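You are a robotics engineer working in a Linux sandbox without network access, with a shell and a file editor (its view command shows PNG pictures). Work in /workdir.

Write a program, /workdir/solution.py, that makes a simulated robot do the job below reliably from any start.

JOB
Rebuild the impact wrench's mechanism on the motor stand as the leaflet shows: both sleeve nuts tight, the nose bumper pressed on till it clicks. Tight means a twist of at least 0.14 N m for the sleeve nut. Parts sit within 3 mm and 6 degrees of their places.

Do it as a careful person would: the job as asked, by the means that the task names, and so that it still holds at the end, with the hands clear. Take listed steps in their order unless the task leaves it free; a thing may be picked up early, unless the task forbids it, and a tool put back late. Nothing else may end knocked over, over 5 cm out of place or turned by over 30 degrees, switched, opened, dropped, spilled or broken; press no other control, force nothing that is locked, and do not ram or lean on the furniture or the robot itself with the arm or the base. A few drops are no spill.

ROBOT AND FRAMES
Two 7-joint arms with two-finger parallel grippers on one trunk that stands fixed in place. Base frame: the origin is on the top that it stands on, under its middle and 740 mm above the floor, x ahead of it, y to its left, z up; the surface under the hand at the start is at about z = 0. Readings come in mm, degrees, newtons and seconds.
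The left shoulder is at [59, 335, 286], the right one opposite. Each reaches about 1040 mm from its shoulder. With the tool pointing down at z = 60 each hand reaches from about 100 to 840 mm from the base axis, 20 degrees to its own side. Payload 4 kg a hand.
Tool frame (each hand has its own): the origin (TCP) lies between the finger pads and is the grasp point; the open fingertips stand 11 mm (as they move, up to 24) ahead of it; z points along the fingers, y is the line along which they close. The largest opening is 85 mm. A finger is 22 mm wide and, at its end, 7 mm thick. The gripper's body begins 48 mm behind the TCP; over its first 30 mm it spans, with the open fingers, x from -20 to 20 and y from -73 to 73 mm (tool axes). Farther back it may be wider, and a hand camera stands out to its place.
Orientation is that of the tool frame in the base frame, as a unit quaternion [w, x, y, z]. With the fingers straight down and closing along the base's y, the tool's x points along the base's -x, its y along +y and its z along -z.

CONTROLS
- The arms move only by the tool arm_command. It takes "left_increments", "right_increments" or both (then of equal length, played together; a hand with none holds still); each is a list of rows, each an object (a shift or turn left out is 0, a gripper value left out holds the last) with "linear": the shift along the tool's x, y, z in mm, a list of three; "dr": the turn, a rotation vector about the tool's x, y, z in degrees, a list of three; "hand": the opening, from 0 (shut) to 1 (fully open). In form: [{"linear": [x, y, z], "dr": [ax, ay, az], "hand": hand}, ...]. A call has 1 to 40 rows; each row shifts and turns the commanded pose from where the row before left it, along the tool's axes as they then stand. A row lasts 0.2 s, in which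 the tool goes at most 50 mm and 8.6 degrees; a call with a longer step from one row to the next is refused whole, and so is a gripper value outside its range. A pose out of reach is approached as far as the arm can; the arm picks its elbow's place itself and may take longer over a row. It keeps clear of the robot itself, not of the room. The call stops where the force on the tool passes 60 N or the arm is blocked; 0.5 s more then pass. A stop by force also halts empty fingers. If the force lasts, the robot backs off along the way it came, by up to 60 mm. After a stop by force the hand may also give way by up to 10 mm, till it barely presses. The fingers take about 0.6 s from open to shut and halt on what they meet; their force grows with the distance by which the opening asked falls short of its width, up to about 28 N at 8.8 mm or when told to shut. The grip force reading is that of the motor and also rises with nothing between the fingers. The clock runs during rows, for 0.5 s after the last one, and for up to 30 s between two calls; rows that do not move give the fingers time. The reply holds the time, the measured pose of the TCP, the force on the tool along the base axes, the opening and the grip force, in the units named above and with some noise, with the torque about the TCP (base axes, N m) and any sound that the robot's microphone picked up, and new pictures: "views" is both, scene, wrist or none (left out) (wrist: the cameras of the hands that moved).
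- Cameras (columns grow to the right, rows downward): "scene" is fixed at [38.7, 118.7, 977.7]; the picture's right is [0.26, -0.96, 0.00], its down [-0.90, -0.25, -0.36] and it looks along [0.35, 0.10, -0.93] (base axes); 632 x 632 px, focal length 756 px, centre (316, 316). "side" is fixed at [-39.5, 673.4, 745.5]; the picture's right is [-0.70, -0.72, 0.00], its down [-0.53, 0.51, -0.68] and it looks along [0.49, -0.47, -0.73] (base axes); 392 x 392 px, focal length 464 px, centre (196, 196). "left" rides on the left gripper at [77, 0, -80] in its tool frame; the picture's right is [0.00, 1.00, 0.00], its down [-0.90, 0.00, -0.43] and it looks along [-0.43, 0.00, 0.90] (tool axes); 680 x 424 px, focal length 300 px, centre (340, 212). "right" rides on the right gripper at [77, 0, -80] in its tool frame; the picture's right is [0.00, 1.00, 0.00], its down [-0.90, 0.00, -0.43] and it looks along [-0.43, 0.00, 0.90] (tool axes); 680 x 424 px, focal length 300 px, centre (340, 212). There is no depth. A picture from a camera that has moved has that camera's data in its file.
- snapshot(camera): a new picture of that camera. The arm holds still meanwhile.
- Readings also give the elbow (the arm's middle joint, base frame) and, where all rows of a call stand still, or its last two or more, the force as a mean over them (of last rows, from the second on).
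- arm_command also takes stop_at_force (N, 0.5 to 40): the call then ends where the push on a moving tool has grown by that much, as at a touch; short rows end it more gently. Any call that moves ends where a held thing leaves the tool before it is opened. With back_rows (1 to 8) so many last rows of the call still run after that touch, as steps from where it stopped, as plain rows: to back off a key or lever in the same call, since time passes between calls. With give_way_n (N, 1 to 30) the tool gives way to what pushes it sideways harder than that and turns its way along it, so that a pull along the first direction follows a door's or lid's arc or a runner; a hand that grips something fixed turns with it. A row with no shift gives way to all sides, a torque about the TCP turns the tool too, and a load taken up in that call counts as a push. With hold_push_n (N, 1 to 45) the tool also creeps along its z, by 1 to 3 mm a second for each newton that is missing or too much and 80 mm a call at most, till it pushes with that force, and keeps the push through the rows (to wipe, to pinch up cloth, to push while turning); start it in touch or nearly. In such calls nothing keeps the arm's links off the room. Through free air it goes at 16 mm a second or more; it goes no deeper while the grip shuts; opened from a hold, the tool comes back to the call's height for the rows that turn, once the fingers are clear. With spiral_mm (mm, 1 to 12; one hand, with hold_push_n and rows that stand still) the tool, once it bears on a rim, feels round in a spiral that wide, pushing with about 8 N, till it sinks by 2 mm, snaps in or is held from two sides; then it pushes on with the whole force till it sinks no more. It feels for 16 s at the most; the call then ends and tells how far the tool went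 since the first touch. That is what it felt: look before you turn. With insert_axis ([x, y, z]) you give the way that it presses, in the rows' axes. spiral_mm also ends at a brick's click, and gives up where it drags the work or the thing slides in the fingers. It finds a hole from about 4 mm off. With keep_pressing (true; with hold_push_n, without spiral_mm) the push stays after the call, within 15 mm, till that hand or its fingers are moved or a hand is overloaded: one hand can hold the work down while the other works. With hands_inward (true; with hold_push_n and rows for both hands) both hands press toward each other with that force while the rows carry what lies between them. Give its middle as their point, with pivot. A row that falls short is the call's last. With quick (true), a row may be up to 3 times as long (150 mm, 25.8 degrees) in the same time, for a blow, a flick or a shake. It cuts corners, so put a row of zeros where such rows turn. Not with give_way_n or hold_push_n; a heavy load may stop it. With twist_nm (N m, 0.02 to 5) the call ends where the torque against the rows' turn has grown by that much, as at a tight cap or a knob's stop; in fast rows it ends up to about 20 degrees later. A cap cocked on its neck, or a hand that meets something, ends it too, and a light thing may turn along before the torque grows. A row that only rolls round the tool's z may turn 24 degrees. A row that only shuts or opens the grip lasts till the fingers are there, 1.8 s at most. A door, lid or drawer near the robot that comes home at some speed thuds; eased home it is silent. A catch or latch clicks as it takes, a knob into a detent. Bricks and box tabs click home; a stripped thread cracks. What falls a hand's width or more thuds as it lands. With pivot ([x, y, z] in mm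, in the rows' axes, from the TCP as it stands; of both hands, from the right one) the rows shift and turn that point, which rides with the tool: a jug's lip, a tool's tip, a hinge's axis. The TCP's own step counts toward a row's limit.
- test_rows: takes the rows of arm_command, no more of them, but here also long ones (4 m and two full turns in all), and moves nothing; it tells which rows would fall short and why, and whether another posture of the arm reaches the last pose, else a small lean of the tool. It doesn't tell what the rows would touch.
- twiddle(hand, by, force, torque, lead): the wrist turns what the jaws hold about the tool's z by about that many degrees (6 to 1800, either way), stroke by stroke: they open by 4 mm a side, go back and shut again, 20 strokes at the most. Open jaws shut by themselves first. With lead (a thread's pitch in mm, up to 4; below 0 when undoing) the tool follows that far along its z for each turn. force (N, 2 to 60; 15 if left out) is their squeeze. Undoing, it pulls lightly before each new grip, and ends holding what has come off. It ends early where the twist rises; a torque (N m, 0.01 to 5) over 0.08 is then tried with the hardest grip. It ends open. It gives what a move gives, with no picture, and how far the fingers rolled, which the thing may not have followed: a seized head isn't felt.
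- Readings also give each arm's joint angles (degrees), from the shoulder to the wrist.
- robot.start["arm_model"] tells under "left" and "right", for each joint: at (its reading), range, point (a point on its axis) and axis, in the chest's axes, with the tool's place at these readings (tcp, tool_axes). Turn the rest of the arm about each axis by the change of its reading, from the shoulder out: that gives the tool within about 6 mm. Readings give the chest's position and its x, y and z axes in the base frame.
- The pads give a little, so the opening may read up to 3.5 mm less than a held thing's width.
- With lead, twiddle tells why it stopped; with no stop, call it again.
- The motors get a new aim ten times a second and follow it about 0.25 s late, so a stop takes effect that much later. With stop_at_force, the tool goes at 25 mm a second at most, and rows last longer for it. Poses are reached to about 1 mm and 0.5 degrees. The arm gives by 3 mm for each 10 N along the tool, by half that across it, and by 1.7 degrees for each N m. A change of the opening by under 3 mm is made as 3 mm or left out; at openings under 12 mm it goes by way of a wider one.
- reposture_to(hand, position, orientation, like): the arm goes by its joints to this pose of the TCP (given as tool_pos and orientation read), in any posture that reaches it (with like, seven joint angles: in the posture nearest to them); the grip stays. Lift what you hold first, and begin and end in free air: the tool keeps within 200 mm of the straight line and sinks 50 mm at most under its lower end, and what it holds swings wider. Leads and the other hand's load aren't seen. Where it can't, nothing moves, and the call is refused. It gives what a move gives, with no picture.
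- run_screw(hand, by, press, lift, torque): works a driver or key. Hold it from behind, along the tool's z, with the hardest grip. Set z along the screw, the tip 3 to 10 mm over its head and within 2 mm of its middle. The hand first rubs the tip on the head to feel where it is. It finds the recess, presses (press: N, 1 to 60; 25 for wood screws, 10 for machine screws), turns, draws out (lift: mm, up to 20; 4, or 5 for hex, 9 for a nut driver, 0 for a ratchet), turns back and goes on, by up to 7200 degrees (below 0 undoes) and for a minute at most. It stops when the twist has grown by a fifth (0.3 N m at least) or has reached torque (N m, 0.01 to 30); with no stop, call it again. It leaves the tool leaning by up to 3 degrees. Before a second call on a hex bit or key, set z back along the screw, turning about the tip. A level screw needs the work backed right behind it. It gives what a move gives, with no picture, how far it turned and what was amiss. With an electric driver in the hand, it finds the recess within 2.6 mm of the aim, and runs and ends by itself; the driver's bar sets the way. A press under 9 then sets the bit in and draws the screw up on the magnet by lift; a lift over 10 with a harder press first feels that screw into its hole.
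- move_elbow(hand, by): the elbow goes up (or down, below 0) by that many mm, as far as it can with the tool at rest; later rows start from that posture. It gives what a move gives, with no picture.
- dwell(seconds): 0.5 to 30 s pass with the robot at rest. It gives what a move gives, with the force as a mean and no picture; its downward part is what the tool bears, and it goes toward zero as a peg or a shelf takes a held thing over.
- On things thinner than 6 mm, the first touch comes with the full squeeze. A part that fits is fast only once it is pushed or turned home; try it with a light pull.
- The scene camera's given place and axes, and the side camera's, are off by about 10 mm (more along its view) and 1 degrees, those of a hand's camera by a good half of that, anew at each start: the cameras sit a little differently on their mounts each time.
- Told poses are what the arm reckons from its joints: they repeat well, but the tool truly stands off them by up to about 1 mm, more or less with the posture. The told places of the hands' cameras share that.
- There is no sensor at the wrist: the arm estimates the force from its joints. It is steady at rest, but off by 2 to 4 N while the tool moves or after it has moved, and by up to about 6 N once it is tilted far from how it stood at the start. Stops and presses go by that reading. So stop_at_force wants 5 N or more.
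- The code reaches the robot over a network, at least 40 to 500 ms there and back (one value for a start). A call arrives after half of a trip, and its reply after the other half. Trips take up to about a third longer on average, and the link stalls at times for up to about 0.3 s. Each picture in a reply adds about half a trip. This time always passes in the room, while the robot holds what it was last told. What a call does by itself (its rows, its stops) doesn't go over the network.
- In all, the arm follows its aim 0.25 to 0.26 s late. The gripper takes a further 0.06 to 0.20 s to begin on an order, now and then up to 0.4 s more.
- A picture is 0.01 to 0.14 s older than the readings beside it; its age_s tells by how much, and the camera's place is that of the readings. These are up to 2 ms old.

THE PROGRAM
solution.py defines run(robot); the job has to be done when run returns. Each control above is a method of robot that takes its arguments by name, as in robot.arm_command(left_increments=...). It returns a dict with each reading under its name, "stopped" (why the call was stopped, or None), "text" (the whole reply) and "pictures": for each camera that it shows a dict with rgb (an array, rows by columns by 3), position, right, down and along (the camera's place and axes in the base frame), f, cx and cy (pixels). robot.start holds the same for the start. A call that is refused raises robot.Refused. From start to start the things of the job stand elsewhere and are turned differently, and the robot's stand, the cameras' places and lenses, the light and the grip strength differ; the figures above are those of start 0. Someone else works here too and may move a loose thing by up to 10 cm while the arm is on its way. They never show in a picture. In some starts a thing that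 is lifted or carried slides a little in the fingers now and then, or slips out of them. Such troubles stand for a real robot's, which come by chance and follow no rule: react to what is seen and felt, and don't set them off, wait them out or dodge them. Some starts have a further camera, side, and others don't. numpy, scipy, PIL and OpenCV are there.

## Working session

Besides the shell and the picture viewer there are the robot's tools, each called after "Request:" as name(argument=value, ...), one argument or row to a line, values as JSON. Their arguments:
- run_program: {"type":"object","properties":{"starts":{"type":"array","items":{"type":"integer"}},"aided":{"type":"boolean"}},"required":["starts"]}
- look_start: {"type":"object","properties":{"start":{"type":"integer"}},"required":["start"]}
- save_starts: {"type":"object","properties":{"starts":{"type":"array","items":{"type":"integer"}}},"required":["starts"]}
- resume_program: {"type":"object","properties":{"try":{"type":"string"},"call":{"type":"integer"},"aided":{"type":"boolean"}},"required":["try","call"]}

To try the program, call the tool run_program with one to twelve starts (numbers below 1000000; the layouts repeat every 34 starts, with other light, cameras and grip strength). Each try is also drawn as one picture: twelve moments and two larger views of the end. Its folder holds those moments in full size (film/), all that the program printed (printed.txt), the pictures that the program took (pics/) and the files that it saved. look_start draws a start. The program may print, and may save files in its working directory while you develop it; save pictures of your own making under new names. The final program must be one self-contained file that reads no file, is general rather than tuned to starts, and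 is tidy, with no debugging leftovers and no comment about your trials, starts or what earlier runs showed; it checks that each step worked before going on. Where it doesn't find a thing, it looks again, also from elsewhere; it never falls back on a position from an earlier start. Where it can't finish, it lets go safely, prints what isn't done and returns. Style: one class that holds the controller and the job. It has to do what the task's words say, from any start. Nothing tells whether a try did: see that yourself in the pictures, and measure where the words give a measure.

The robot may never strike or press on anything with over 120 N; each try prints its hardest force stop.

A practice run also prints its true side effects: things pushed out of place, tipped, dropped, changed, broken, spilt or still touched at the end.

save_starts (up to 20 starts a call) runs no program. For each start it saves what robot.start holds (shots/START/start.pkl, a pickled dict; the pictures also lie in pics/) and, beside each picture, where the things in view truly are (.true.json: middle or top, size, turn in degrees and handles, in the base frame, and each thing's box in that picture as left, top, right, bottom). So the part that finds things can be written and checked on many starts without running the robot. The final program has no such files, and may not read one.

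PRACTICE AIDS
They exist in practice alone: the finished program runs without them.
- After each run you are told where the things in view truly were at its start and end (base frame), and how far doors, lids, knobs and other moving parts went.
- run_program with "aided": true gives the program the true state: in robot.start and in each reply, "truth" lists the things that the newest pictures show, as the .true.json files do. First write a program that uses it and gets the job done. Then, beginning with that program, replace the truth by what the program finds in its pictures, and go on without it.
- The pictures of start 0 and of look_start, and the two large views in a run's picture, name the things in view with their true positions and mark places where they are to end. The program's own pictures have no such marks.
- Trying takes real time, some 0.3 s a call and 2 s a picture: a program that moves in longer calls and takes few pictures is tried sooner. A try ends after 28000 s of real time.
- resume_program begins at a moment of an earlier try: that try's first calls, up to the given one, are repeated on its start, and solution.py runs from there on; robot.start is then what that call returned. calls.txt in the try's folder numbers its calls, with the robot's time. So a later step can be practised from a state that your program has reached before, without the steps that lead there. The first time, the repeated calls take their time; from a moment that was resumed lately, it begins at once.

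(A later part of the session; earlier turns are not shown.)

```bash
cd /workdir; ls; ls src dev runs; cat src/1_head.py
```

```text
all.txt
dev
pics
runs
shots
solution.py
src
start0
dev:
ba.py
base.py
cal.py
cal2.py
col.py
core.py
cov.py
det.py
det.txt
dims.py
dv.py
e1.py
e2.py
e3.py
e4.py
e5.py
e6.py
f1.py
f2.py
fg.py
geo.py
kin.py
lf.py
mont.py
ort.py
pm.py
shapes0.py
shapes1.py

runs:
003_start7
004_start0
005_start9
006_start9
007_start9
008_start0
009_start0
009_start10
010_start1
010_start11
010_start13
010_start14
010_start17
010_start22
010_start29
010_start3
010_start32
010_start9

src:
1_head.py
2_arm.py
3_vision.py
"""Rebuilds an impact wrench's mechanism on its motor stand, as the leaflet shows.

The hand cameras are calibrated on a survey of the bench, and every thing is found by laying a model of its edges
on their pictures. Lengths are in mm, angles in degrees, and a pose is a 4 x 4 matrix.
"""
import itertools
from collections import namedtuple
from functools import lru_cache
from types import SimpleNamespace

import cv2
import numpy as np
from numpy.linalg import inv as inverse, norm
from scipy.linalg import block_diag
from scipy.sparse import coo_matrix
from scipy.sparse.csgraph import connected_components
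from scipy.spatial.transform import Rotation

# ---------------------------------------------------------------- geometry

X, Y, Z = np.eye(3)


def unit(vectors):
    return vectors / np.maximum(norm(vectors, axis=-1, keepdims=True), 1e-9)


def turn(axis, degrees):
    return Rotation.from_rotvec(np.radians(degrees)[..., None] * axis).as_matrix()


def frame(place=(0, 0, 0), axes=np.eye(3)):
    pose = np.zeros(np.broadcast_shapes(np.shape(place)[:-1], np.shape(axes)[:-2]) + (4, 4))
    pose[..., :3, :3], pose[..., :3, 3], pose[..., 3, 3] = axes, place, 1
    return pose


def apply(pose, points):
    """The points (3 or n x 3) as the pose, or each of several poses, places them."""
    turned = points @ np.swapaxes(pose[..., :3, :3], -1, -2)
    return turned + (pose[..., :3, 3] if np.ndim(points) == 1 else pose[..., None, :3, 3])


def raised(pose, height):
    return frame(Z * height) @ pose


def backed(pose, way):
    return pose @ frame(-Z * way)


def pointing_down(yaw, pitch=0.0):
    """Tool axes with the camera facing along `yaw` and the fingers swung that way by `pitch`."""
    return turn(Z, yaw) @ turn(Y, 180.0 - pitch)


def tilt_of(pose):
    return np.degrees(np.arccos(np.clip(pose[..., 2, 2], -1, 1)))


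def combinations(*values):
    return np.stack(np.meshgrid(*values, indexing='ij'), -1).reshape(-1, len(values)).astype(float)


# ---------------------------------------------------------------- shapes

Block = namedtuple('Block', 'length width corner low high x y taper solid', defaults=(0, 0, 0, True))


def drum(diameter, low, high, x=0, y=0, taper=0):
    return Block(diameter, diameter, diameter / 2, low, high, x, y, taper)


def bore(*measures):
    return drum(*measures)._replace(solid=False)


def distance(blocks, points):
    """Signed distance of the points from the body that the blocks make up."""
    x, y, z = np.moveaxis(points, -1, 0)
    result = np.full(x.shape, 1e3, points.dtype)
    for b in blocks:
        u, v = abs(x - b.x) - (b.length / 2 - b.corner), abs(y - b.y) - (b.width / 2 - b.corner)
        side = np.sqrt(np.maximum(u, 0) ** 2 + np.maximum(v, 0) ** 2) + np.minimum(np.maximum(u, v), 0) - b.corner
        if b.taper:
            side = side - b.taper * (z - b.low) / (b.high - b.low)
        own = np.maximum(side, np.maximum(b.low - z, z - b.high))
        result = np.minimum(result, own) if b.solid else np.maximum(result, -own)
    return result


def outline(block, grow, pitch):
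    """Evenly spread points round a block, with the outline's direction at each."""
    angles = np.radians(np.arange(0, 361, 3.0)) + 1e-3
    normals = np.c_[np.cos(angles), np.sin(angles)]
    inner = np.array([block.length, block.width]) / 2 - block.corner
    points = np.sign(normals) * inner + normals * (block.corner + grow)
    run = np.r_[0, np.cumsum(norm(np.diff(points, axis=0), axis=1))]
    count = max(8, int(run[-1] / pitch))
    at = (np.arange(count) + 0.5) * run[-1] / count
    here, ahead = (np.c_[np.interp(s, run, points[:, 0]), np.interp(s, run, points[:, 1])] for s in (at, at + 0.01))
    return zip(here + [block.x, block.y], unit(ahead - here))


def make_shape(blocks, pitch=2.0):
    """A body with samples of its edges. A sample with a radius stands for the outline of a round wall."""
    rows = []
    for b in blocks:
        for z, grow in ((b.low, 0), (b.high, b.taper)):
            rows += [(*point, z, *tangent, 0, 0) for point, tangent in outline(b, grow, pitch)]
        for z in np.arange(b.low + pitch / 2, b.high, pitch):
            if b.corner == 0:
                rows += [(b.x + i * b.length, b.y + j * b.width, z, *Z, 0) for i in (-0.5, 0.5) for j in (-0.5, 0.5)]
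            elif b.solid and b.length == 2 * b.corner and not b.taper:
                rows += [(b.x, b.y, z, *Z, side * b.corner) for side in (-1, 1)]
    rows = np.array(rows, np.float32)
    rows = rows[np.sort(np.unique(np.round(rows[:, [0, 1, 2, 6]], 1), axis=0, return_index=True)[1])]
    points, tangents, radii = rows[:, :3], rows[:, 3:6], rows[:, 6]
    across = np.where(tangents[:, 2:] == 0, Z, X)
    angles = np.radians(np.arange(7.5, 360, 15))[:, None, None]
    probes = points + 0.2 * (np.cos(angles) * across + np.sin(angles) * np.cross(across, tangents))
    filled = (distance(blocks, probes) < 0).sum(0)
    keep = (radii != 0) | ((filled % 24 > 0) & (abs(filled - 12) > 1))
    low, high = points.min(0), points.max(0)
    middle = np.round(low + high) / 2
    core = np.random.default_rng(0).uniform(low, high, (3000, 3))
    return SimpleNamespace(blocks=blocks, points=points[keep], tangents=tangents[keep], radii=radii[keep],
                           middle=middle, reach=float(norm(points - middle, axis=1).max()),
                           rims=points[radii == 0], core=core[distance(blocks, core) < -0.9][:60], aspects=None)


# period: the turn after which the thing looks the same (0 if round); hue: how much yellower than the board it is;
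# grip: the width, the lower and upper end of the stretch to hold it by, and the fingertips' height on it.
Kind = namedtuple('Kind', 'name shape period hue grip')
Grip = namedtuple('Grip', 'width low high tip')
PINS = [(0, 14.5), (-12.56, -7.25), (12.56, -7.25)]
STUDS = [(-46, 0), (46, 0)]
GREY, BRASS, BLUE, BROWN = (-0.45, -0.1), (0.1, 1.5), (-1.5, -0.4), (-0.15, 0.1)
STAND = Kind('motor stand', make_shape(
    [Block(144, 110, 10, 0, 14), drum(60, 14, 63), Block(114, 66, 23.3, 63, 70), drum(5, 70, 80)]
    + [drum(5, 70, 86.6, *at) for at in PINS] + [drum(6, 70, 87, *at) for at in STUDS], 3), 360, GREY, None)
SUN = Kind('sun gear', make_shape([drum(11, 0, 12), bore(6.4, 0, 12)], 1), 0, BRASS, Grip(11.6, 0, 12, 4))
PLANET = Kind('planet gear', make_shape([drum(14.9, 0, 12), bore(6.4, 0, 12)], 1.2), 0, GREY, Grip(15.7, 0, 12, 3.5))
RING = Kind('ring gear', make_shape([drum(54.5, 0, 12), bore(47.6, 0, 12)]), 0, GREY, Grip(54.5, 0, 12, 3.5))
SHAFT = Kind('cam shaft', make_shape(
    [drum(42, 0, 6), drum(13.8, 6, 54.4), drum(6.6, 54.4, 61.5)] + [bore(7.6, 0, 6, *at) for at in PINS]),
    120, GREY, Grip(13.6, 6, 54, 34))
SEAT = Kind('spring seat', make_shape([drum(37, 0, 3.6), drum(19.8, 3.6, 13), bore(15, 0, 13)]),
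            0, BRASS, Grip(20, 4, 13, 5.5))
SPRING = Kind('hammer spring', make_shape([drum(31.1, 0.7, 21.3), bore(23.4, 0.7, 21.3)]), 0, BLUE, Grip(31.3, 0, 22, 9))
HAMMER = Kind('impact hammer', make_shape(
    [drum(46, 0, 22), bore(15.1, 0, 22)] + [Block(8, 12, 0, 22, 29, x) for x in (-18.5, 18.5)]),
    180, GREY, Grip(46, 0, 22, 8))
ANVIL = Kind('anvil', make_shape(
    [Block(9.4, 46, 0, 0, 7.8), drum(22, 0, 7.8), drum(18, 7.8, 33), Block(12.4, 12.4, 0, 33, 49), bore(7.6, 0, 8)]),
    180, GREY, Grip(18, 8, 33, 17))
BUSHING = Kind('bronze bushing', make_shape([drum(26, 0, 11), bore(19.8, 0, 11)]), 0, BRASS, Grip(26, 0, 11, 3.5))
CASE = Kind('hammer case', make_shape(
    [Block(112, 19, 9.5, 0, 5), drum(61, 0, 80), drum(61, 80, 84, taper=-6.8), drum(33.2, 84, 96), bore(57, 0, 78),
     bore(19, 78, 96)] + [bore(9, 0, 5, *at) for at in STUDS], 3), 180, GREY, Grip(33, 84, 96, 86))
NUT = Kind('sleeve nut', make_shape([drum(11.8, 0, 72), drum(20.7, 72, 86)]), 0, BRASS, Grip(20.8, 72, 86, 79.5))
BUMPER = Kind('nose bumper', make_shape([drum(42, 0.3, 12.6), bore(35, 0.3, 12.6)]), 0, BROWN, Grip(42, 0, 13, 4))
BOARD_SIZE, BOARD_TOP = (280, 720), 12.0
BOARD = make_shape([Block(*BOARD_SIZE, 0, 0, BOARD_TOP)], 12)
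LEAFLET = make_shape([Block(300, 418, 0, -4, 0, 150)], 8)

# The leaflet's steps. place: where the part ends on the stand; gates: the heights at which it goes over something.
Step = namedtuple('Step', 'kind place gates')
STEPS = [Step(SUN, (0, 0, 70), (88, 81)), *[Step(PLANET, (*at, 70), (88,)) for at in PINS],
         Step(RING, (0, 0, 70), (88, 82)), Step(SHAFT, (0, 0, 82), (88,)), Step(SEAT, (0, 0, 88), (144, 137)),
         Step(SPRING, (0, 0, 91.6), (144, 101)), Step(HAMMER, (0, 0, 113.6), (144, 137)),
         Step(ANVIL, (0, 0, 136.5), (144,)), Step(BUSHING, (0, 0, 144.3), (186, 170)),
         Step(CASE, (0, 0, 70), (186, 143, 108, 91)), *[Step(NUT, (*at, 75), (89,)) for at in STUDS],
         Step(BUMPER, (0, 0, 154), (186, 166))]
```

```bash
cd /workdir; cat src/2_arm.py; cat src/3_vision.py
```

```text
# ---------------------------------------------------------------- arm and gripper

SIDE = {'left': 1, 'right': -1}
OPEN = 85.0
CAMERA = frame([77, 0, -80], turn(Y, -25.48) @ turn(Z, 90))
# Tool poses for the survey by the left hand, mirrored for the right one: x, y, z, yaw, pitch.
SURVEY = [(470, 300, 270, 25, -5), (450, 180, 260, 10, -8), (430, 40, 250, -20, -15), (330, -20, 250, 80, -25),
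          (250, 60, 240, 150, -20), (250, 110, 240, 200, -12), (300, 240, 250, 175, 0), (300, 310, 250, 140, 5),
          (340, 335, 250, 100, 15), (400, 335, 250, 60, 2), (380, 130, 250, 100, -20), (330, 290, 240, 85, -12)]


def fingertip(width):
    """How far the fingertips stand ahead of the TCP at this opening."""
    return np.sqrt(57.15 ** 2 - (width / 2 - 5.3) ** 2) - 32.4


@lru_cache(None)
def gripper(width):
    """The hand at this opening (whole mm) in the tool frame: its shape, and points on its surface."""
    half, tip = width / 2, float(fingertip(width))
    fingers = [Block(length, thick, 0, tip - high, tip - low, 0, side * (half + inner + thick / 2))
               for length, inner, thick, low, high in ((22, 0, 7, 0, 37.5), (18, 7, 6.5, 7, 37), (38, 0, 31, 37, 58))
               for side in (-1, 1)]
    body = [Block(40, min(148, width + 100), 0, -78, min(-48, tip - 58)), Block(40, 148, 0, -78, -52),
            drum(90, -330, -72), Block(36, 46, 0, -115, -72, -48), Block(55, 28, 0, -110, -70, 72),
            Block(60, 96, 0, -175, -130, 60)]
    points = []
    for block, pitch in zip(fingers + body, [3, 3, 4, 4, 8, 8] + [14] * 6):
        rim = np.array([point for point, _ in outline(block, 0, pitch)])
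        corners = combinations([-0.5, 0.5], [-0.5, 0.5]) * [block.length, block.width] + [block.x, block.y]
        rim = rim if block.corner else np.r_[rim, corners]
        levels = np.linspace(block.low, block.high, 2 + int((block.high - block.low) / (4 * pitch)))
        points += [np.c_[rim, np.full(len(rim), z)] for z in levels]
    return make_shape(fingers, 20), np.vstack(points).astype(np.float32)


def read_arm(model, chest):
    """The arm's measures, from its model turned back to zero angles."""
    points = np.array(model['point'] + [model['tcp']], float) + chest
    axes = np.array(model['axis'] + model['tool_axes'], float)
    for joint in range(7):
        undo = turn(unit(axes[joint]), -model['at'][joint])
        points[joint + 1:] = (points[joint + 1:] - points[joint]) @ undo.T + points[joint]
        axes[joint + 1:] = axes[joint + 1:] @ undo.T
    upper, fore, hand = np.diff(points[1::2, 2])
    return SimpleNamespace(shoulder=np.r_[points[0, :2], points[1, 2]], upper=upper, fore=fore, hand=hand,
                           signs=np.round(axes[:7].sum(1)), tool=axes[7:], range=np.array(model['range']))


def posture(arm, poses):
    """Joint angles with the elbow up for each tool pose, and the angle left to the nearest limit or singularity."""
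    wrist = poses[:, :3, 3] - poses[:, :3, 2] * arm.hand - arm.shoulder
    span, upper, fore = norm(wrist, axis=1), arm.upper, arm.fore
    swing = np.arctan2(wrist[:, 1], wrist[:, 0])
    lean = np.arccos(wrist[:, 2] / span) - np.arccos(np.clip((upper ** 2 + span ** 2 - fore ** 2) / (2 * upper * span), -1, 1))
    bend = np.arccos(np.clip((span ** 2 - upper ** 2 - fore ** 2) / (2 * upper * fore), -1, 1))
    rest = Rotation.from_euler('ZY', np.c_[swing, lean + bend]).inv() * Rotation.from_matrix(poses[:, :3, :3] @ arm.tool)
    angles = np.degrees(np.c_[swing, lean, 0 * swing, bend, rest.as_euler('ZYZ')])
    joints = angles * arm.signs
    limits = np.c_[joints - arm.range[:, 0], arm.range[:, 1] - joints, 115 - abs(angles[:, 0]), angles[:, 1] + 30,
                   angles[:, [3, 5]] - 15]
    return joints, limits.min(1)


def sweep(start, goal, step, long_way=False):
    """Poses along the straight line to the goal; the tool rolls about its own axis the short or the long way."""
    downright = [Rotation.align_vectors([pose[:3, 2]], [-Z])[0] for pose in (start, goal)]
    first, last = (lean.inv().as_matrix() @ pose[:3, :3] for lean, pose in zip(downright, (start, goal)))
    roll = Rotation.from_matrix(last @ first.T).as_rotvec(degrees=True)[2]
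    roll -= 360 * np.sign(roll) * long_way
    leans = [lean.as_rotvec() for lean in downright]
    way = goal[:3, 3] - start[:3, 3]
    count = int(max(norm(way) / step, (abs(roll) + np.degrees(norm(leans[1] - leans[0]))) / 8)) + 1
    share = np.arange(1, count + 1) / count
    axes = Rotation.from_rotvec(leans[0] + share[:, None] * (leans[1] - leans[0])).as_matrix() @ turn(Z, share * roll)
    return frame(start[:3, 3] + share[:, None] * way, axes @ first)


# ---------------------------------------------------------------- pictures

def lookup(image, pixels):
    """The image's values at these pixels; zero outside it."""
    flat = np.ascontiguousarray(pixels, np.float32).reshape(-1, 2)
    values = cv2.remap(image, np.resize(flat, (len(flat) // 1024 + 1, 1024, 2)), None, cv2.INTER_LINEAR)
    return values.reshape(-1, *image.shape[2:])[:len(flat)].reshape(pixels.shape[:-1] + image.shape[2:])


def project(view, points):
    local = (points - view.pose[:3, 3]) @ view.pose[:3, :3]
    return local[..., :2] / np.maximum(local[..., 2:], 1.0) * view.f + view.centre


def rays(view, pixels):
    return unit(np.c_[(pixels - view.centre) / view.f, np.ones(len(pixels))] @ view.pose[:3, :3].T)


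def edge_field(image):
    """Each pixel's edge direction as a doubled-angle vector, of length near 1 where the contrast is good."""
    smooth = np.log(cv2.GaussianBlur(image, (0, 0), 0.7) + 0.25)
    u, v = cv2.Sobel(smooth, -1, 1, 0) / 8, cv2.Sobel(smooth, -1, 0, 1) / 8
    uu, vv, uv = (u * u).mean(2), (v * v).mean(2), (u * v).mean(2)
    return cv2.GaussianBlur(np.dstack([vv - uu, -2 * uv]) / (uu + vv + 0.025 ** 2)[..., None], (0, 0), 1.0)


def make_view(image, pose, f, centre, hand, free):
    """A picture made ready for fitting; `free` marks the pixels that count."""
    field = np.dstack([edge_field(image), free]) * free[..., None]
    return SimpleNamespace(image=image, pose=pose, f=f, centre=centre, hand=hand, free=free, field=field,
                           rough=cv2.GaussianBlur(field, (0, 0), 2.5))


def views_of(point, views, count=6):
    """The nearest views that show this point."""
    showing = [view for view in views if lookup(view.free, project(view, point)) > 0]
    return sorted(showing, key=lambda view: norm(view.pose[:3, 3] - point))[:count]


def mosaic(views, places):
    """The colour that most views see at each of these points."""
    colours = np.array([np.where(lookup(view.free, project(view, places))[:, None] > 0.99,
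                                 lookup(view.image, project(view, places)), 2) for view in views])
    return np.take_along_axis(np.sort(colours, 0), (colours < 2).sum(0)[None] // 2, 0)[0]


def yellowness(colours):
    return np.median(np.log((colours[:, 1] + 0.04) / (colours[:, 2] + 0.04)))


# ---------------------------------------------------------------- camera calibration

def match_features(views):
    """Follows spots of texture through the views: the view, the spot and the pixel of each sighting."""
    sift = cv2.SIFT_create(1500, contrastThreshold=0.008, enable_precise_upscale=True)
    pixels, marks = [], []
    for view in views:
        keys, mark = sift.detectAndCompute(np.uint8(255 * view.image.mean(2)), np.uint8(view.free))
        pixels.append(np.array([key.pt for key in keys]).reshape(-1, 2))
        marks.append(np.sqrt(mark / mark.sum(1, keepdims=True)) if keys else None)
    first = np.cumsum([0] + [len(found) for found in pixels])
    links = [np.zeros((2, 0), int)]
    for i, j in itertools.combinations(np.flatnonzero(np.diff(first) > 10), 2):
        alike = marks[i] @ marks[j].T
        a, b = np.arange(len(alike)), alike.argmax(1)
        best = alike[a, b]
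        mutual = best >= alike.max(0)[b]
        alike[a, b] = 0
        square = unit(np.cross(rays(views[i], pixels[i]), rays(views[j], pixels[j][b])))
        miss = abs(square @ (views[i].pose[:3, 3] - views[j].pose[:3, 3]))
        good = mutual & (1 - best < 0.55 * (1 - alike.max(1))) & (miss < 30)
        if good.sum() >= 6:
            links.append(np.stack([first[i] + a[good], first[j] + b[good]]))
    links = np.hstack(links)
    spot = connected_components(coo_matrix((np.ones(links.shape[1]), tuple(links)), shape=(first[-1],) * 2))[1]
    which = np.repeat(np.arange(len(views)), np.diff(first))
    count, distinct = np.bincount(spot), np.bincount(np.unique(np.stack([spot, which]), axis=1)[0])
    keep = ((count >= 3) & (count == distinct))[spot]
    return which[keep], np.unique(spot[keep], return_inverse=True)[1], np.vstack(pixels)[keep]


def summed(index, values, count):
    total = np.zeros((count,) + values.shape[1:])
    np.add.at(total, index, values)
    return total


def small_move(step):
    return frame(step[..., :3], Rotation.from_rotvec(step[..., 3:]).as_matrix())


def adjust_views(views):
    """Bundle adjustment. Corrects the views' poses, and gives each hand's camera error and its arm's offset."""
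    which, spot, pixels = match_features(views)
    if len(spot) < 200:
        raise RuntimeError('the pictures show too little to calibrate the cameras')
    n, m, f, centre = len(views), spot.max() + 1, views[0].f, views[0].centre
    told = np.array([view.pose for view in views])
    ways = unit(np.einsum('kij,kj->ki', told[which, :3, :3], np.c_[(pixels - centre) / f, np.ones(len(pixels))]))
    across = np.eye(3) - ways[:, :, None] * ways[:, None]
    spots = np.linalg.solve(summed(spot, across, m) + 1e-4 * np.eye(3), summed(spot, across @ told[which, :3, 3:], m))[..., 0]
    shared = np.vstack([np.kron([view.hand == hand for hand in SIDE],
                                np.c_[np.eye(6), np.r_[view.pose[:3, :3].T, np.zeros((3, 3))]]) for view in views])
    shared_doubt = np.tile([10.0] * 3 + [0.012] * 3 + [1.0] * 3, 2) ** 2
    prior = inverse(shared * shared_doubt @ shared.T + np.diag(np.tile([0.4] * 3 + [0.001] * 3, n) ** 2))
    shifts = np.zeros((n, 6))
    for scale in np.maximum(12 * 0.7 ** np.arange(16), 0.8):
        poses = (told @ small_move(shifts))[which]
        local = np.einsum('kij,ki->kj', poses[:, :3, :3], spots[spot] - poses[:, :3, 3])
        depth = np.maximum(local[:, 2:], 50)
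        error = pixels - centre - f * local[:, :2] / depth
        weight = 1 / (1 + (error ** 2).sum(1) / scale ** 2) ** 2
        slope = f / depth[:, None] * (np.eye(2, 3) - (local[:, :2] / depth)[:, :, None] * Z)
        by_spot = slope @ poses[:, :3, :3].transpose(0, 2, 1)
        by_view = np.concatenate([-slope, np.cross(slope, local[:, None])], 2)
        spot_t, view_t = (by.transpose(0, 2, 1) * weight[:, None, None] for by in (by_spot, by_view))
        doubt = inverse(summed(spot, spot_t @ by_spot, m) + 1e-4 * np.eye(3))
        pull = summed(spot, spot_t @ error[..., None], m).ravel()
        mixed, eased = np.zeros((2, n, 6, m, 3))
        mixed[which, :, spot], eased[which, :, spot] = view_t @ by_spot, view_t @ by_spot @ doubt[spot]
        mixed, eased = mixed.reshape(6 * n, -1), eased.reshape(6 * n, -1)
        step = np.linalg.solve(block_diag(*summed(which, view_t @ by_view, n)) + prior - eased @ mixed.T,
                               summed(which, view_t @ error[..., None], n).ravel() - prior @ shifts.ravel() - eased @ pull)
        shifts += step.reshape(n, 6)
        spots += (doubt @ (pull - step @ mixed).reshape(m, 3, 1))[..., 0]
    sink = BOARD_TOP - np.median(spots[abs(spots[:, 2] - BOARD_TOP) < 4, 2])
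    for view, shift in zip(views, shifts):
        view.pose = raised(view.pose @ small_move(shift), sink)
    errors = (shared_doubt * (shared.T @ prior @ shifts.ravel())).reshape(2, 9)
    log('calibration', len(spot), round(sink, 2), errors[0] * ([1] * 3 + [1e3] * 3 + [1] * 3), errors[1] * ([1] * 3 + [1e3] * 3 + [1] * 3))  #D
    return {hand: (small_move(error[:6]), frame(error[6:] + Z * sink)) for hand, error in zip(SIDE, errors)}


# ---------------------------------------------------------------- laying shapes on pictures

def edge_points(shape, eye):
    """The shape's edge samples; those of round walls lie on the outline as seen from the eye, or from each eye."""
    way = eye[..., None, :2] - shape.points[:, :2]
    span = np.maximum(norm(way, axis=-1), 1e-3)
    share = np.minimum(abs(shape.radii) / span, 1)
    towards, aside = abs(shape.radii) * share / span, shape.radii * np.sqrt(1 - share ** 2) / span
    x = shape.points[:, 0] + towards * way[..., 0] - aside * way[..., 1]
    y = shape.points[:, 1] + towards * way[..., 1] + aside * way[..., 0]
    return np.stack([x, y, np.broadcast_to(shape.points[:, 2], x.shape)], -1)


def hidden(shape, points, eye):
    """Whether the shape stands between each point and the eye."""
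    way, points = np.float32(unit(eye - points)), np.float32(points)
    along = np.float32(np.maximum(((shape.middle - points) * way).sum(-1) - shape.reach, 0) + 0.5)
    blocked = np.zeros(points.shape[:-1], bool)
    for step in range(40):
        gap = distance(shape.blocks, points + way * along[..., None])
        blocked |= gap < -0.25
        along += np.maximum(gap, 0.5 + 0.1 * step)
    return blocked | (distance(shape.blocks, points) < -0.1)


def visible_edges(shape, pose, view, others):
    """The edge samples that this view shows past the other bodies: their points and their directions."""
    eye = view.pose[:3, 3]
    own_eye = apply(inverse(pose), eye)
    local = edge_points(shape, own_eye)
    points = apply(pose, local)
    seen = (lookup(view.free, project(view, points)) > 0.99) & ~hidden(shape, local, own_eye)
    for other, place in others:
        back = inverse(place)
        seen[seen] = ~hidden(other, apply(back, points[seen]), apply(back, eye))
    return local[seen], shape.tangents[seen]


def find_edges(view, pixels, normals, reach):
    """The offset to the likeliest edge of the picture along each normal, and that edge's contrast."""
    steps = np.arange(-np.ceil(2 * reach) - 1.5, np.ceil(2 * reach) + 1.6, 0.5)
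    line = pixels[:, None] + normals[:, None] * steps[:, None]
    aside = normals[:, None, ::-1] * [1, -1]
    profile = sum(lookup(view.image, line + k * aside) for k in (-1, 0, 1)) / 3
    slope = np.sqrt(((profile[:, 2:] - profile[:, :-2]) ** 2).mean(-1))
    before, peak, after, steps = slope[:, :-2], slope[:, 1:-1], slope[:, 2:], steps[2:-2]
    merit = np.where((peak > before) & (peak >= after), peak / (peak + 0.06) * np.exp(-0.5 * (steps / reach) ** 2), 0)
    pick = np.arange(len(pixels)), merit.argmax(1)
    shift = 0.25 * (after - before)[pick] / np.maximum((2 * peak - before - after)[pick], 1e-6)
    return steps[pick[1]] + np.clip(shift, -0.25, 0.25), np.where(merit[pick] > 0, peak[pick], 0)


def nudged(pose, step, centre):
    """The pose shifted by step[:3] and turned about the centre by step[3:]; or one such pose for each step."""
    spin = Rotation.from_rotvec(step[..., 3:], degrees=True).as_matrix()
    return frame(centre + step[..., :3] + spin @ (pose[:3, 3] - centre), spin @ pose[:3, :3])


def fit(shape, pose, views, doubt, reaches=(3, 2, 1.5, 1, 1), others=()):
    """Moves the pose, within its doubt (3 shifts, 3 turns), till the shape's edges lie on those of the pictures.

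    Gives the pose and the share of the edges that were met."""
    prior = np.diag(1 / np.square(np.array(doubt, float)))
    total = np.zeros(6)
    for count, reach in enumerate(reaches):
        if count % 3 == 0:
            edges = [(view, *visible_edges(shape, pose, view, others)) for view in views]
            edges = [entry for entry in edges if len(entry[1]) >= 5]
            if not edges:
                return pose, 0.0
        centre = apply(pose, shape.middle)
        found = []
        for view, local, tangents in edges:
            points = apply(pose, local)
            pixels = project(view, points)
            normals = unit(project(view, apply(pose, local + 0.1 * tangents)) - pixels)[:, ::-1] * [1, -1]
            slope = np.stack([((project(view, points + 0.1 * axis) - pixels) * normals).sum(1) * 10 for axis in (X, Y, Z)], 1)
            found.append(np.c_[slope, np.radians(np.cross(points - centre, slope)), *find_edges(view, pixels, normals, reach)])
        found = np.vstack(found)
        slope, offset, contrast = found[:, :6], found[:, 6], found[:, 7]
        step = np.zeros(6)
        for _ in range(4):
            weight = contrast ** 2 / (contrast ** 2 + 0.04 ** 2) / (1 + ((offset - slope @ step) / (0.6 * reach)) ** 2) ** 2
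            weighed = slope.T * weight * min(1, 50 * len(edges) / len(weight))
            step = np.linalg.solve(weighed @ slope + prior, weighed @ offset - prior @ total)
        pose, total = nudged(pose, step, centre), total + step
    return pose, float(weight.mean())


def aspects(shape):
    """For each direction of view, 64 edge samples that show, in an order that spreads any first few well."""
    if shape.aspects is None:
        rise, about = np.radians(combinations(range(6, 180, 12), range(-174, 180, 12))).T
        ways = np.c_[np.sin(rise) * np.cos(about), np.sin(rise) * np.sin(about), np.cos(rise)]
        eyes = shape.middle + max(300, 3 * shape.reach) * ways
        points = edge_points(shape, eyes)
        share = np.arange(64) * 0.618034 % 1
        picks = np.array([np.flatnonzero(seen)[(share * seen.sum()).astype(int)]
                          for seen in ~hidden(shape, points, eyes[:, None])])
        shape.aspects = np.float32(np.dstack([np.take_along_axis(points, picks[..., None], 1), shape.tangents[picks]]))
    return shape.aspects


def likeness(shape, poses, views, samples=64, nearest=6, rough=False):
    """How well the edges in the nearest views bear out each of many poses, from about 0 to 1."""
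    middles = apply(poses, shape.middle)
    spans = np.array([norm(middles - view.pose[:3, 3], axis=1) for view in views])
    if shape.reach < 200:
        spans += 1e4 * np.array([lookup(view.free, project(view, middles)) < 1 for view in views])
    limit = np.minimum(np.sort(spans, 0)[min(nearest, len(views)) - 1], 650)
    total, count = np.zeros((2, len(poses)))
    for view, span in zip(views, spans):
        use = np.flatnonzero(span <= limit)
        local = np.float32(inverse(view.pose) @ poses[use])
        spin = local[:, :3, :3].transpose(0, 2, 1)
        eye = unit(-(spin @ local[:, :3, 3:])[..., 0] - shape.middle)
        rise = np.degrees(np.arccos(eye[:, 2] * 0.9999)) // 12
        about = (np.degrees(np.arctan2(eye[:, 1], eye[:, 0])) + 180) // 12 % 30
        edges = aspects(shape)[(rise * 30 + about).astype(int), :samples]
        points, tangents = edges[..., :3] @ spin + local[:, None, :3, 3], edges[..., 3:] @ spin
        slant = points[..., :2] / np.maximum(points[..., 2:], 1)
        u, v = np.moveaxis(tangents[..., :2] - slant * tangents[..., 2:], -1, 0)
        field = lookup(view.rough if rough else view.field, slant * view.f + np.float32(view.centre))
        total[use] += ((field[..., 0] * (u * u - v * v) + field[..., 1] * 2 * u * v) / (u * u + v * v + 1e-3)).sum(1)
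        count[use] += field[..., 2].sum(1)
    return total / (count + 0.25 * samples)


def likeliest(shape, poses, views, rough=False):
    """The poses that the views bear out best, the best first."""
    for samples, nearest, keep in ((12, 2, 20000), (24, 4, 2000), (64, 6, 2000)):
        if len(poses) > keep or samples == 64:
            scores = [likeness(shape, poses[k:k + 50000], views, samples, nearest, rough) for k in range(0, len(poses), 50000)]
            poses = poses[np.argsort(-np.concatenate(scores))[:keep]]
    return poses


def resting(shape, axes, places, floor):
    """Poses with these axes, the shape's middle over each place and its lowest point on the floor."""
    heights = np.broadcast_to(floor - (shape.rims @ axes[2]).min(), len(places))
    return frame(np.c_[places - (axes @ shape.middle)[:2], heights], axes)


def beyond_board(board, places):
    """The places in the board's frame, and how far each lies beyond its edges along x and y."""
    local = (places - board[:2, 3]) @ board[:2, :2]
    return local, abs(local) - np.divide(BOARD_SIZE, 2)


def rest_poses(kind, places, board):
    """The ways that a thing can rest at these places: upright, on its side, or leaning on an edge of the board."""
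    shape = kind.shape
    local, beyond = beyond_board(board, places)
    floor = BOARD_TOP * (beyond.max(1) < 0)
    yaws = np.arange(0, kind.period or 1, 5 if shape.reach > 50 else 12)
    poses = [resting(shape, turn(Z, yaw), places, floor) for yaw in yaws]
    if kind in (SUN, PLANET, BUSHING, SPRING, ANVIL):
        span, tilt = (360, 94) if kind is ANVIL else (180, 90)
        poses += [resting(shape, turn(Z, yaw) @ turn(Y, tilt), places, floor) for yaw in range(0, span, 12)]
    if kind not in (STAND, CASE, NUT):
        for axis, sign in itertools.product((0, 1), (-1, 1)):
            out = beyond[:, axis]
            near = (sign * local[:, axis] > 0) & (out > -3) & (out < shape.reach) & (beyond[:, 1 - axis] < 5)
            hinge = np.cross(Z, board[:3, axis] * sign)
            poses += [resting(shape, turn(hinge, tilt) @ turn(Z, yaw), places[near], 0) for tilt in (16, 27, 38) for yaw in yaws]
    return np.vstack(poses)


def busy_places(views, low, high, reach, pitch=2.5):
    """Places on a grid; where the grid is large, only those with many edges within this reach."""
    xs, ys = (np.arange(a, b, pitch) for a, b in zip(low, high))
    places = combinations(xs, ys)
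    points = np.c_[places, np.full(len(places), 10)]
    total = 0
    for view in views:
        field = lookup(view.field, project(view, points))
        total += np.c_[np.hypot(field[:, 0], field[:, 1]), field[:, 2]] * (norm(points - view.pose[:3, 3], axis=1) < 520)[:, None]
    size = 2 * int(reach / pitch) + 1
    density = cv2.blur((total[:, 0] / (total[:, 1] + 0.5)).reshape(len(xs), -1), (size, size)).ravel()
    return places[np.argsort(-density)[:max(5000, len(places) // 5)]]


def overlapping(one, other):
    """Whether two things would take up the same room; narrow bores count as filled."""
    for a, b in ((one, other), (other, one)):
        blocks = [block for block in a.kind.shape.blocks if block.solid or block.length > 30]
        points = np.r_[b.kind.shape.rims, b.kind.shape.core]
        if (distance(blocks, apply(inverse(a.pose) @ b.pose, points)) < -1).mean() > 0.04:
            return True
    return False
```

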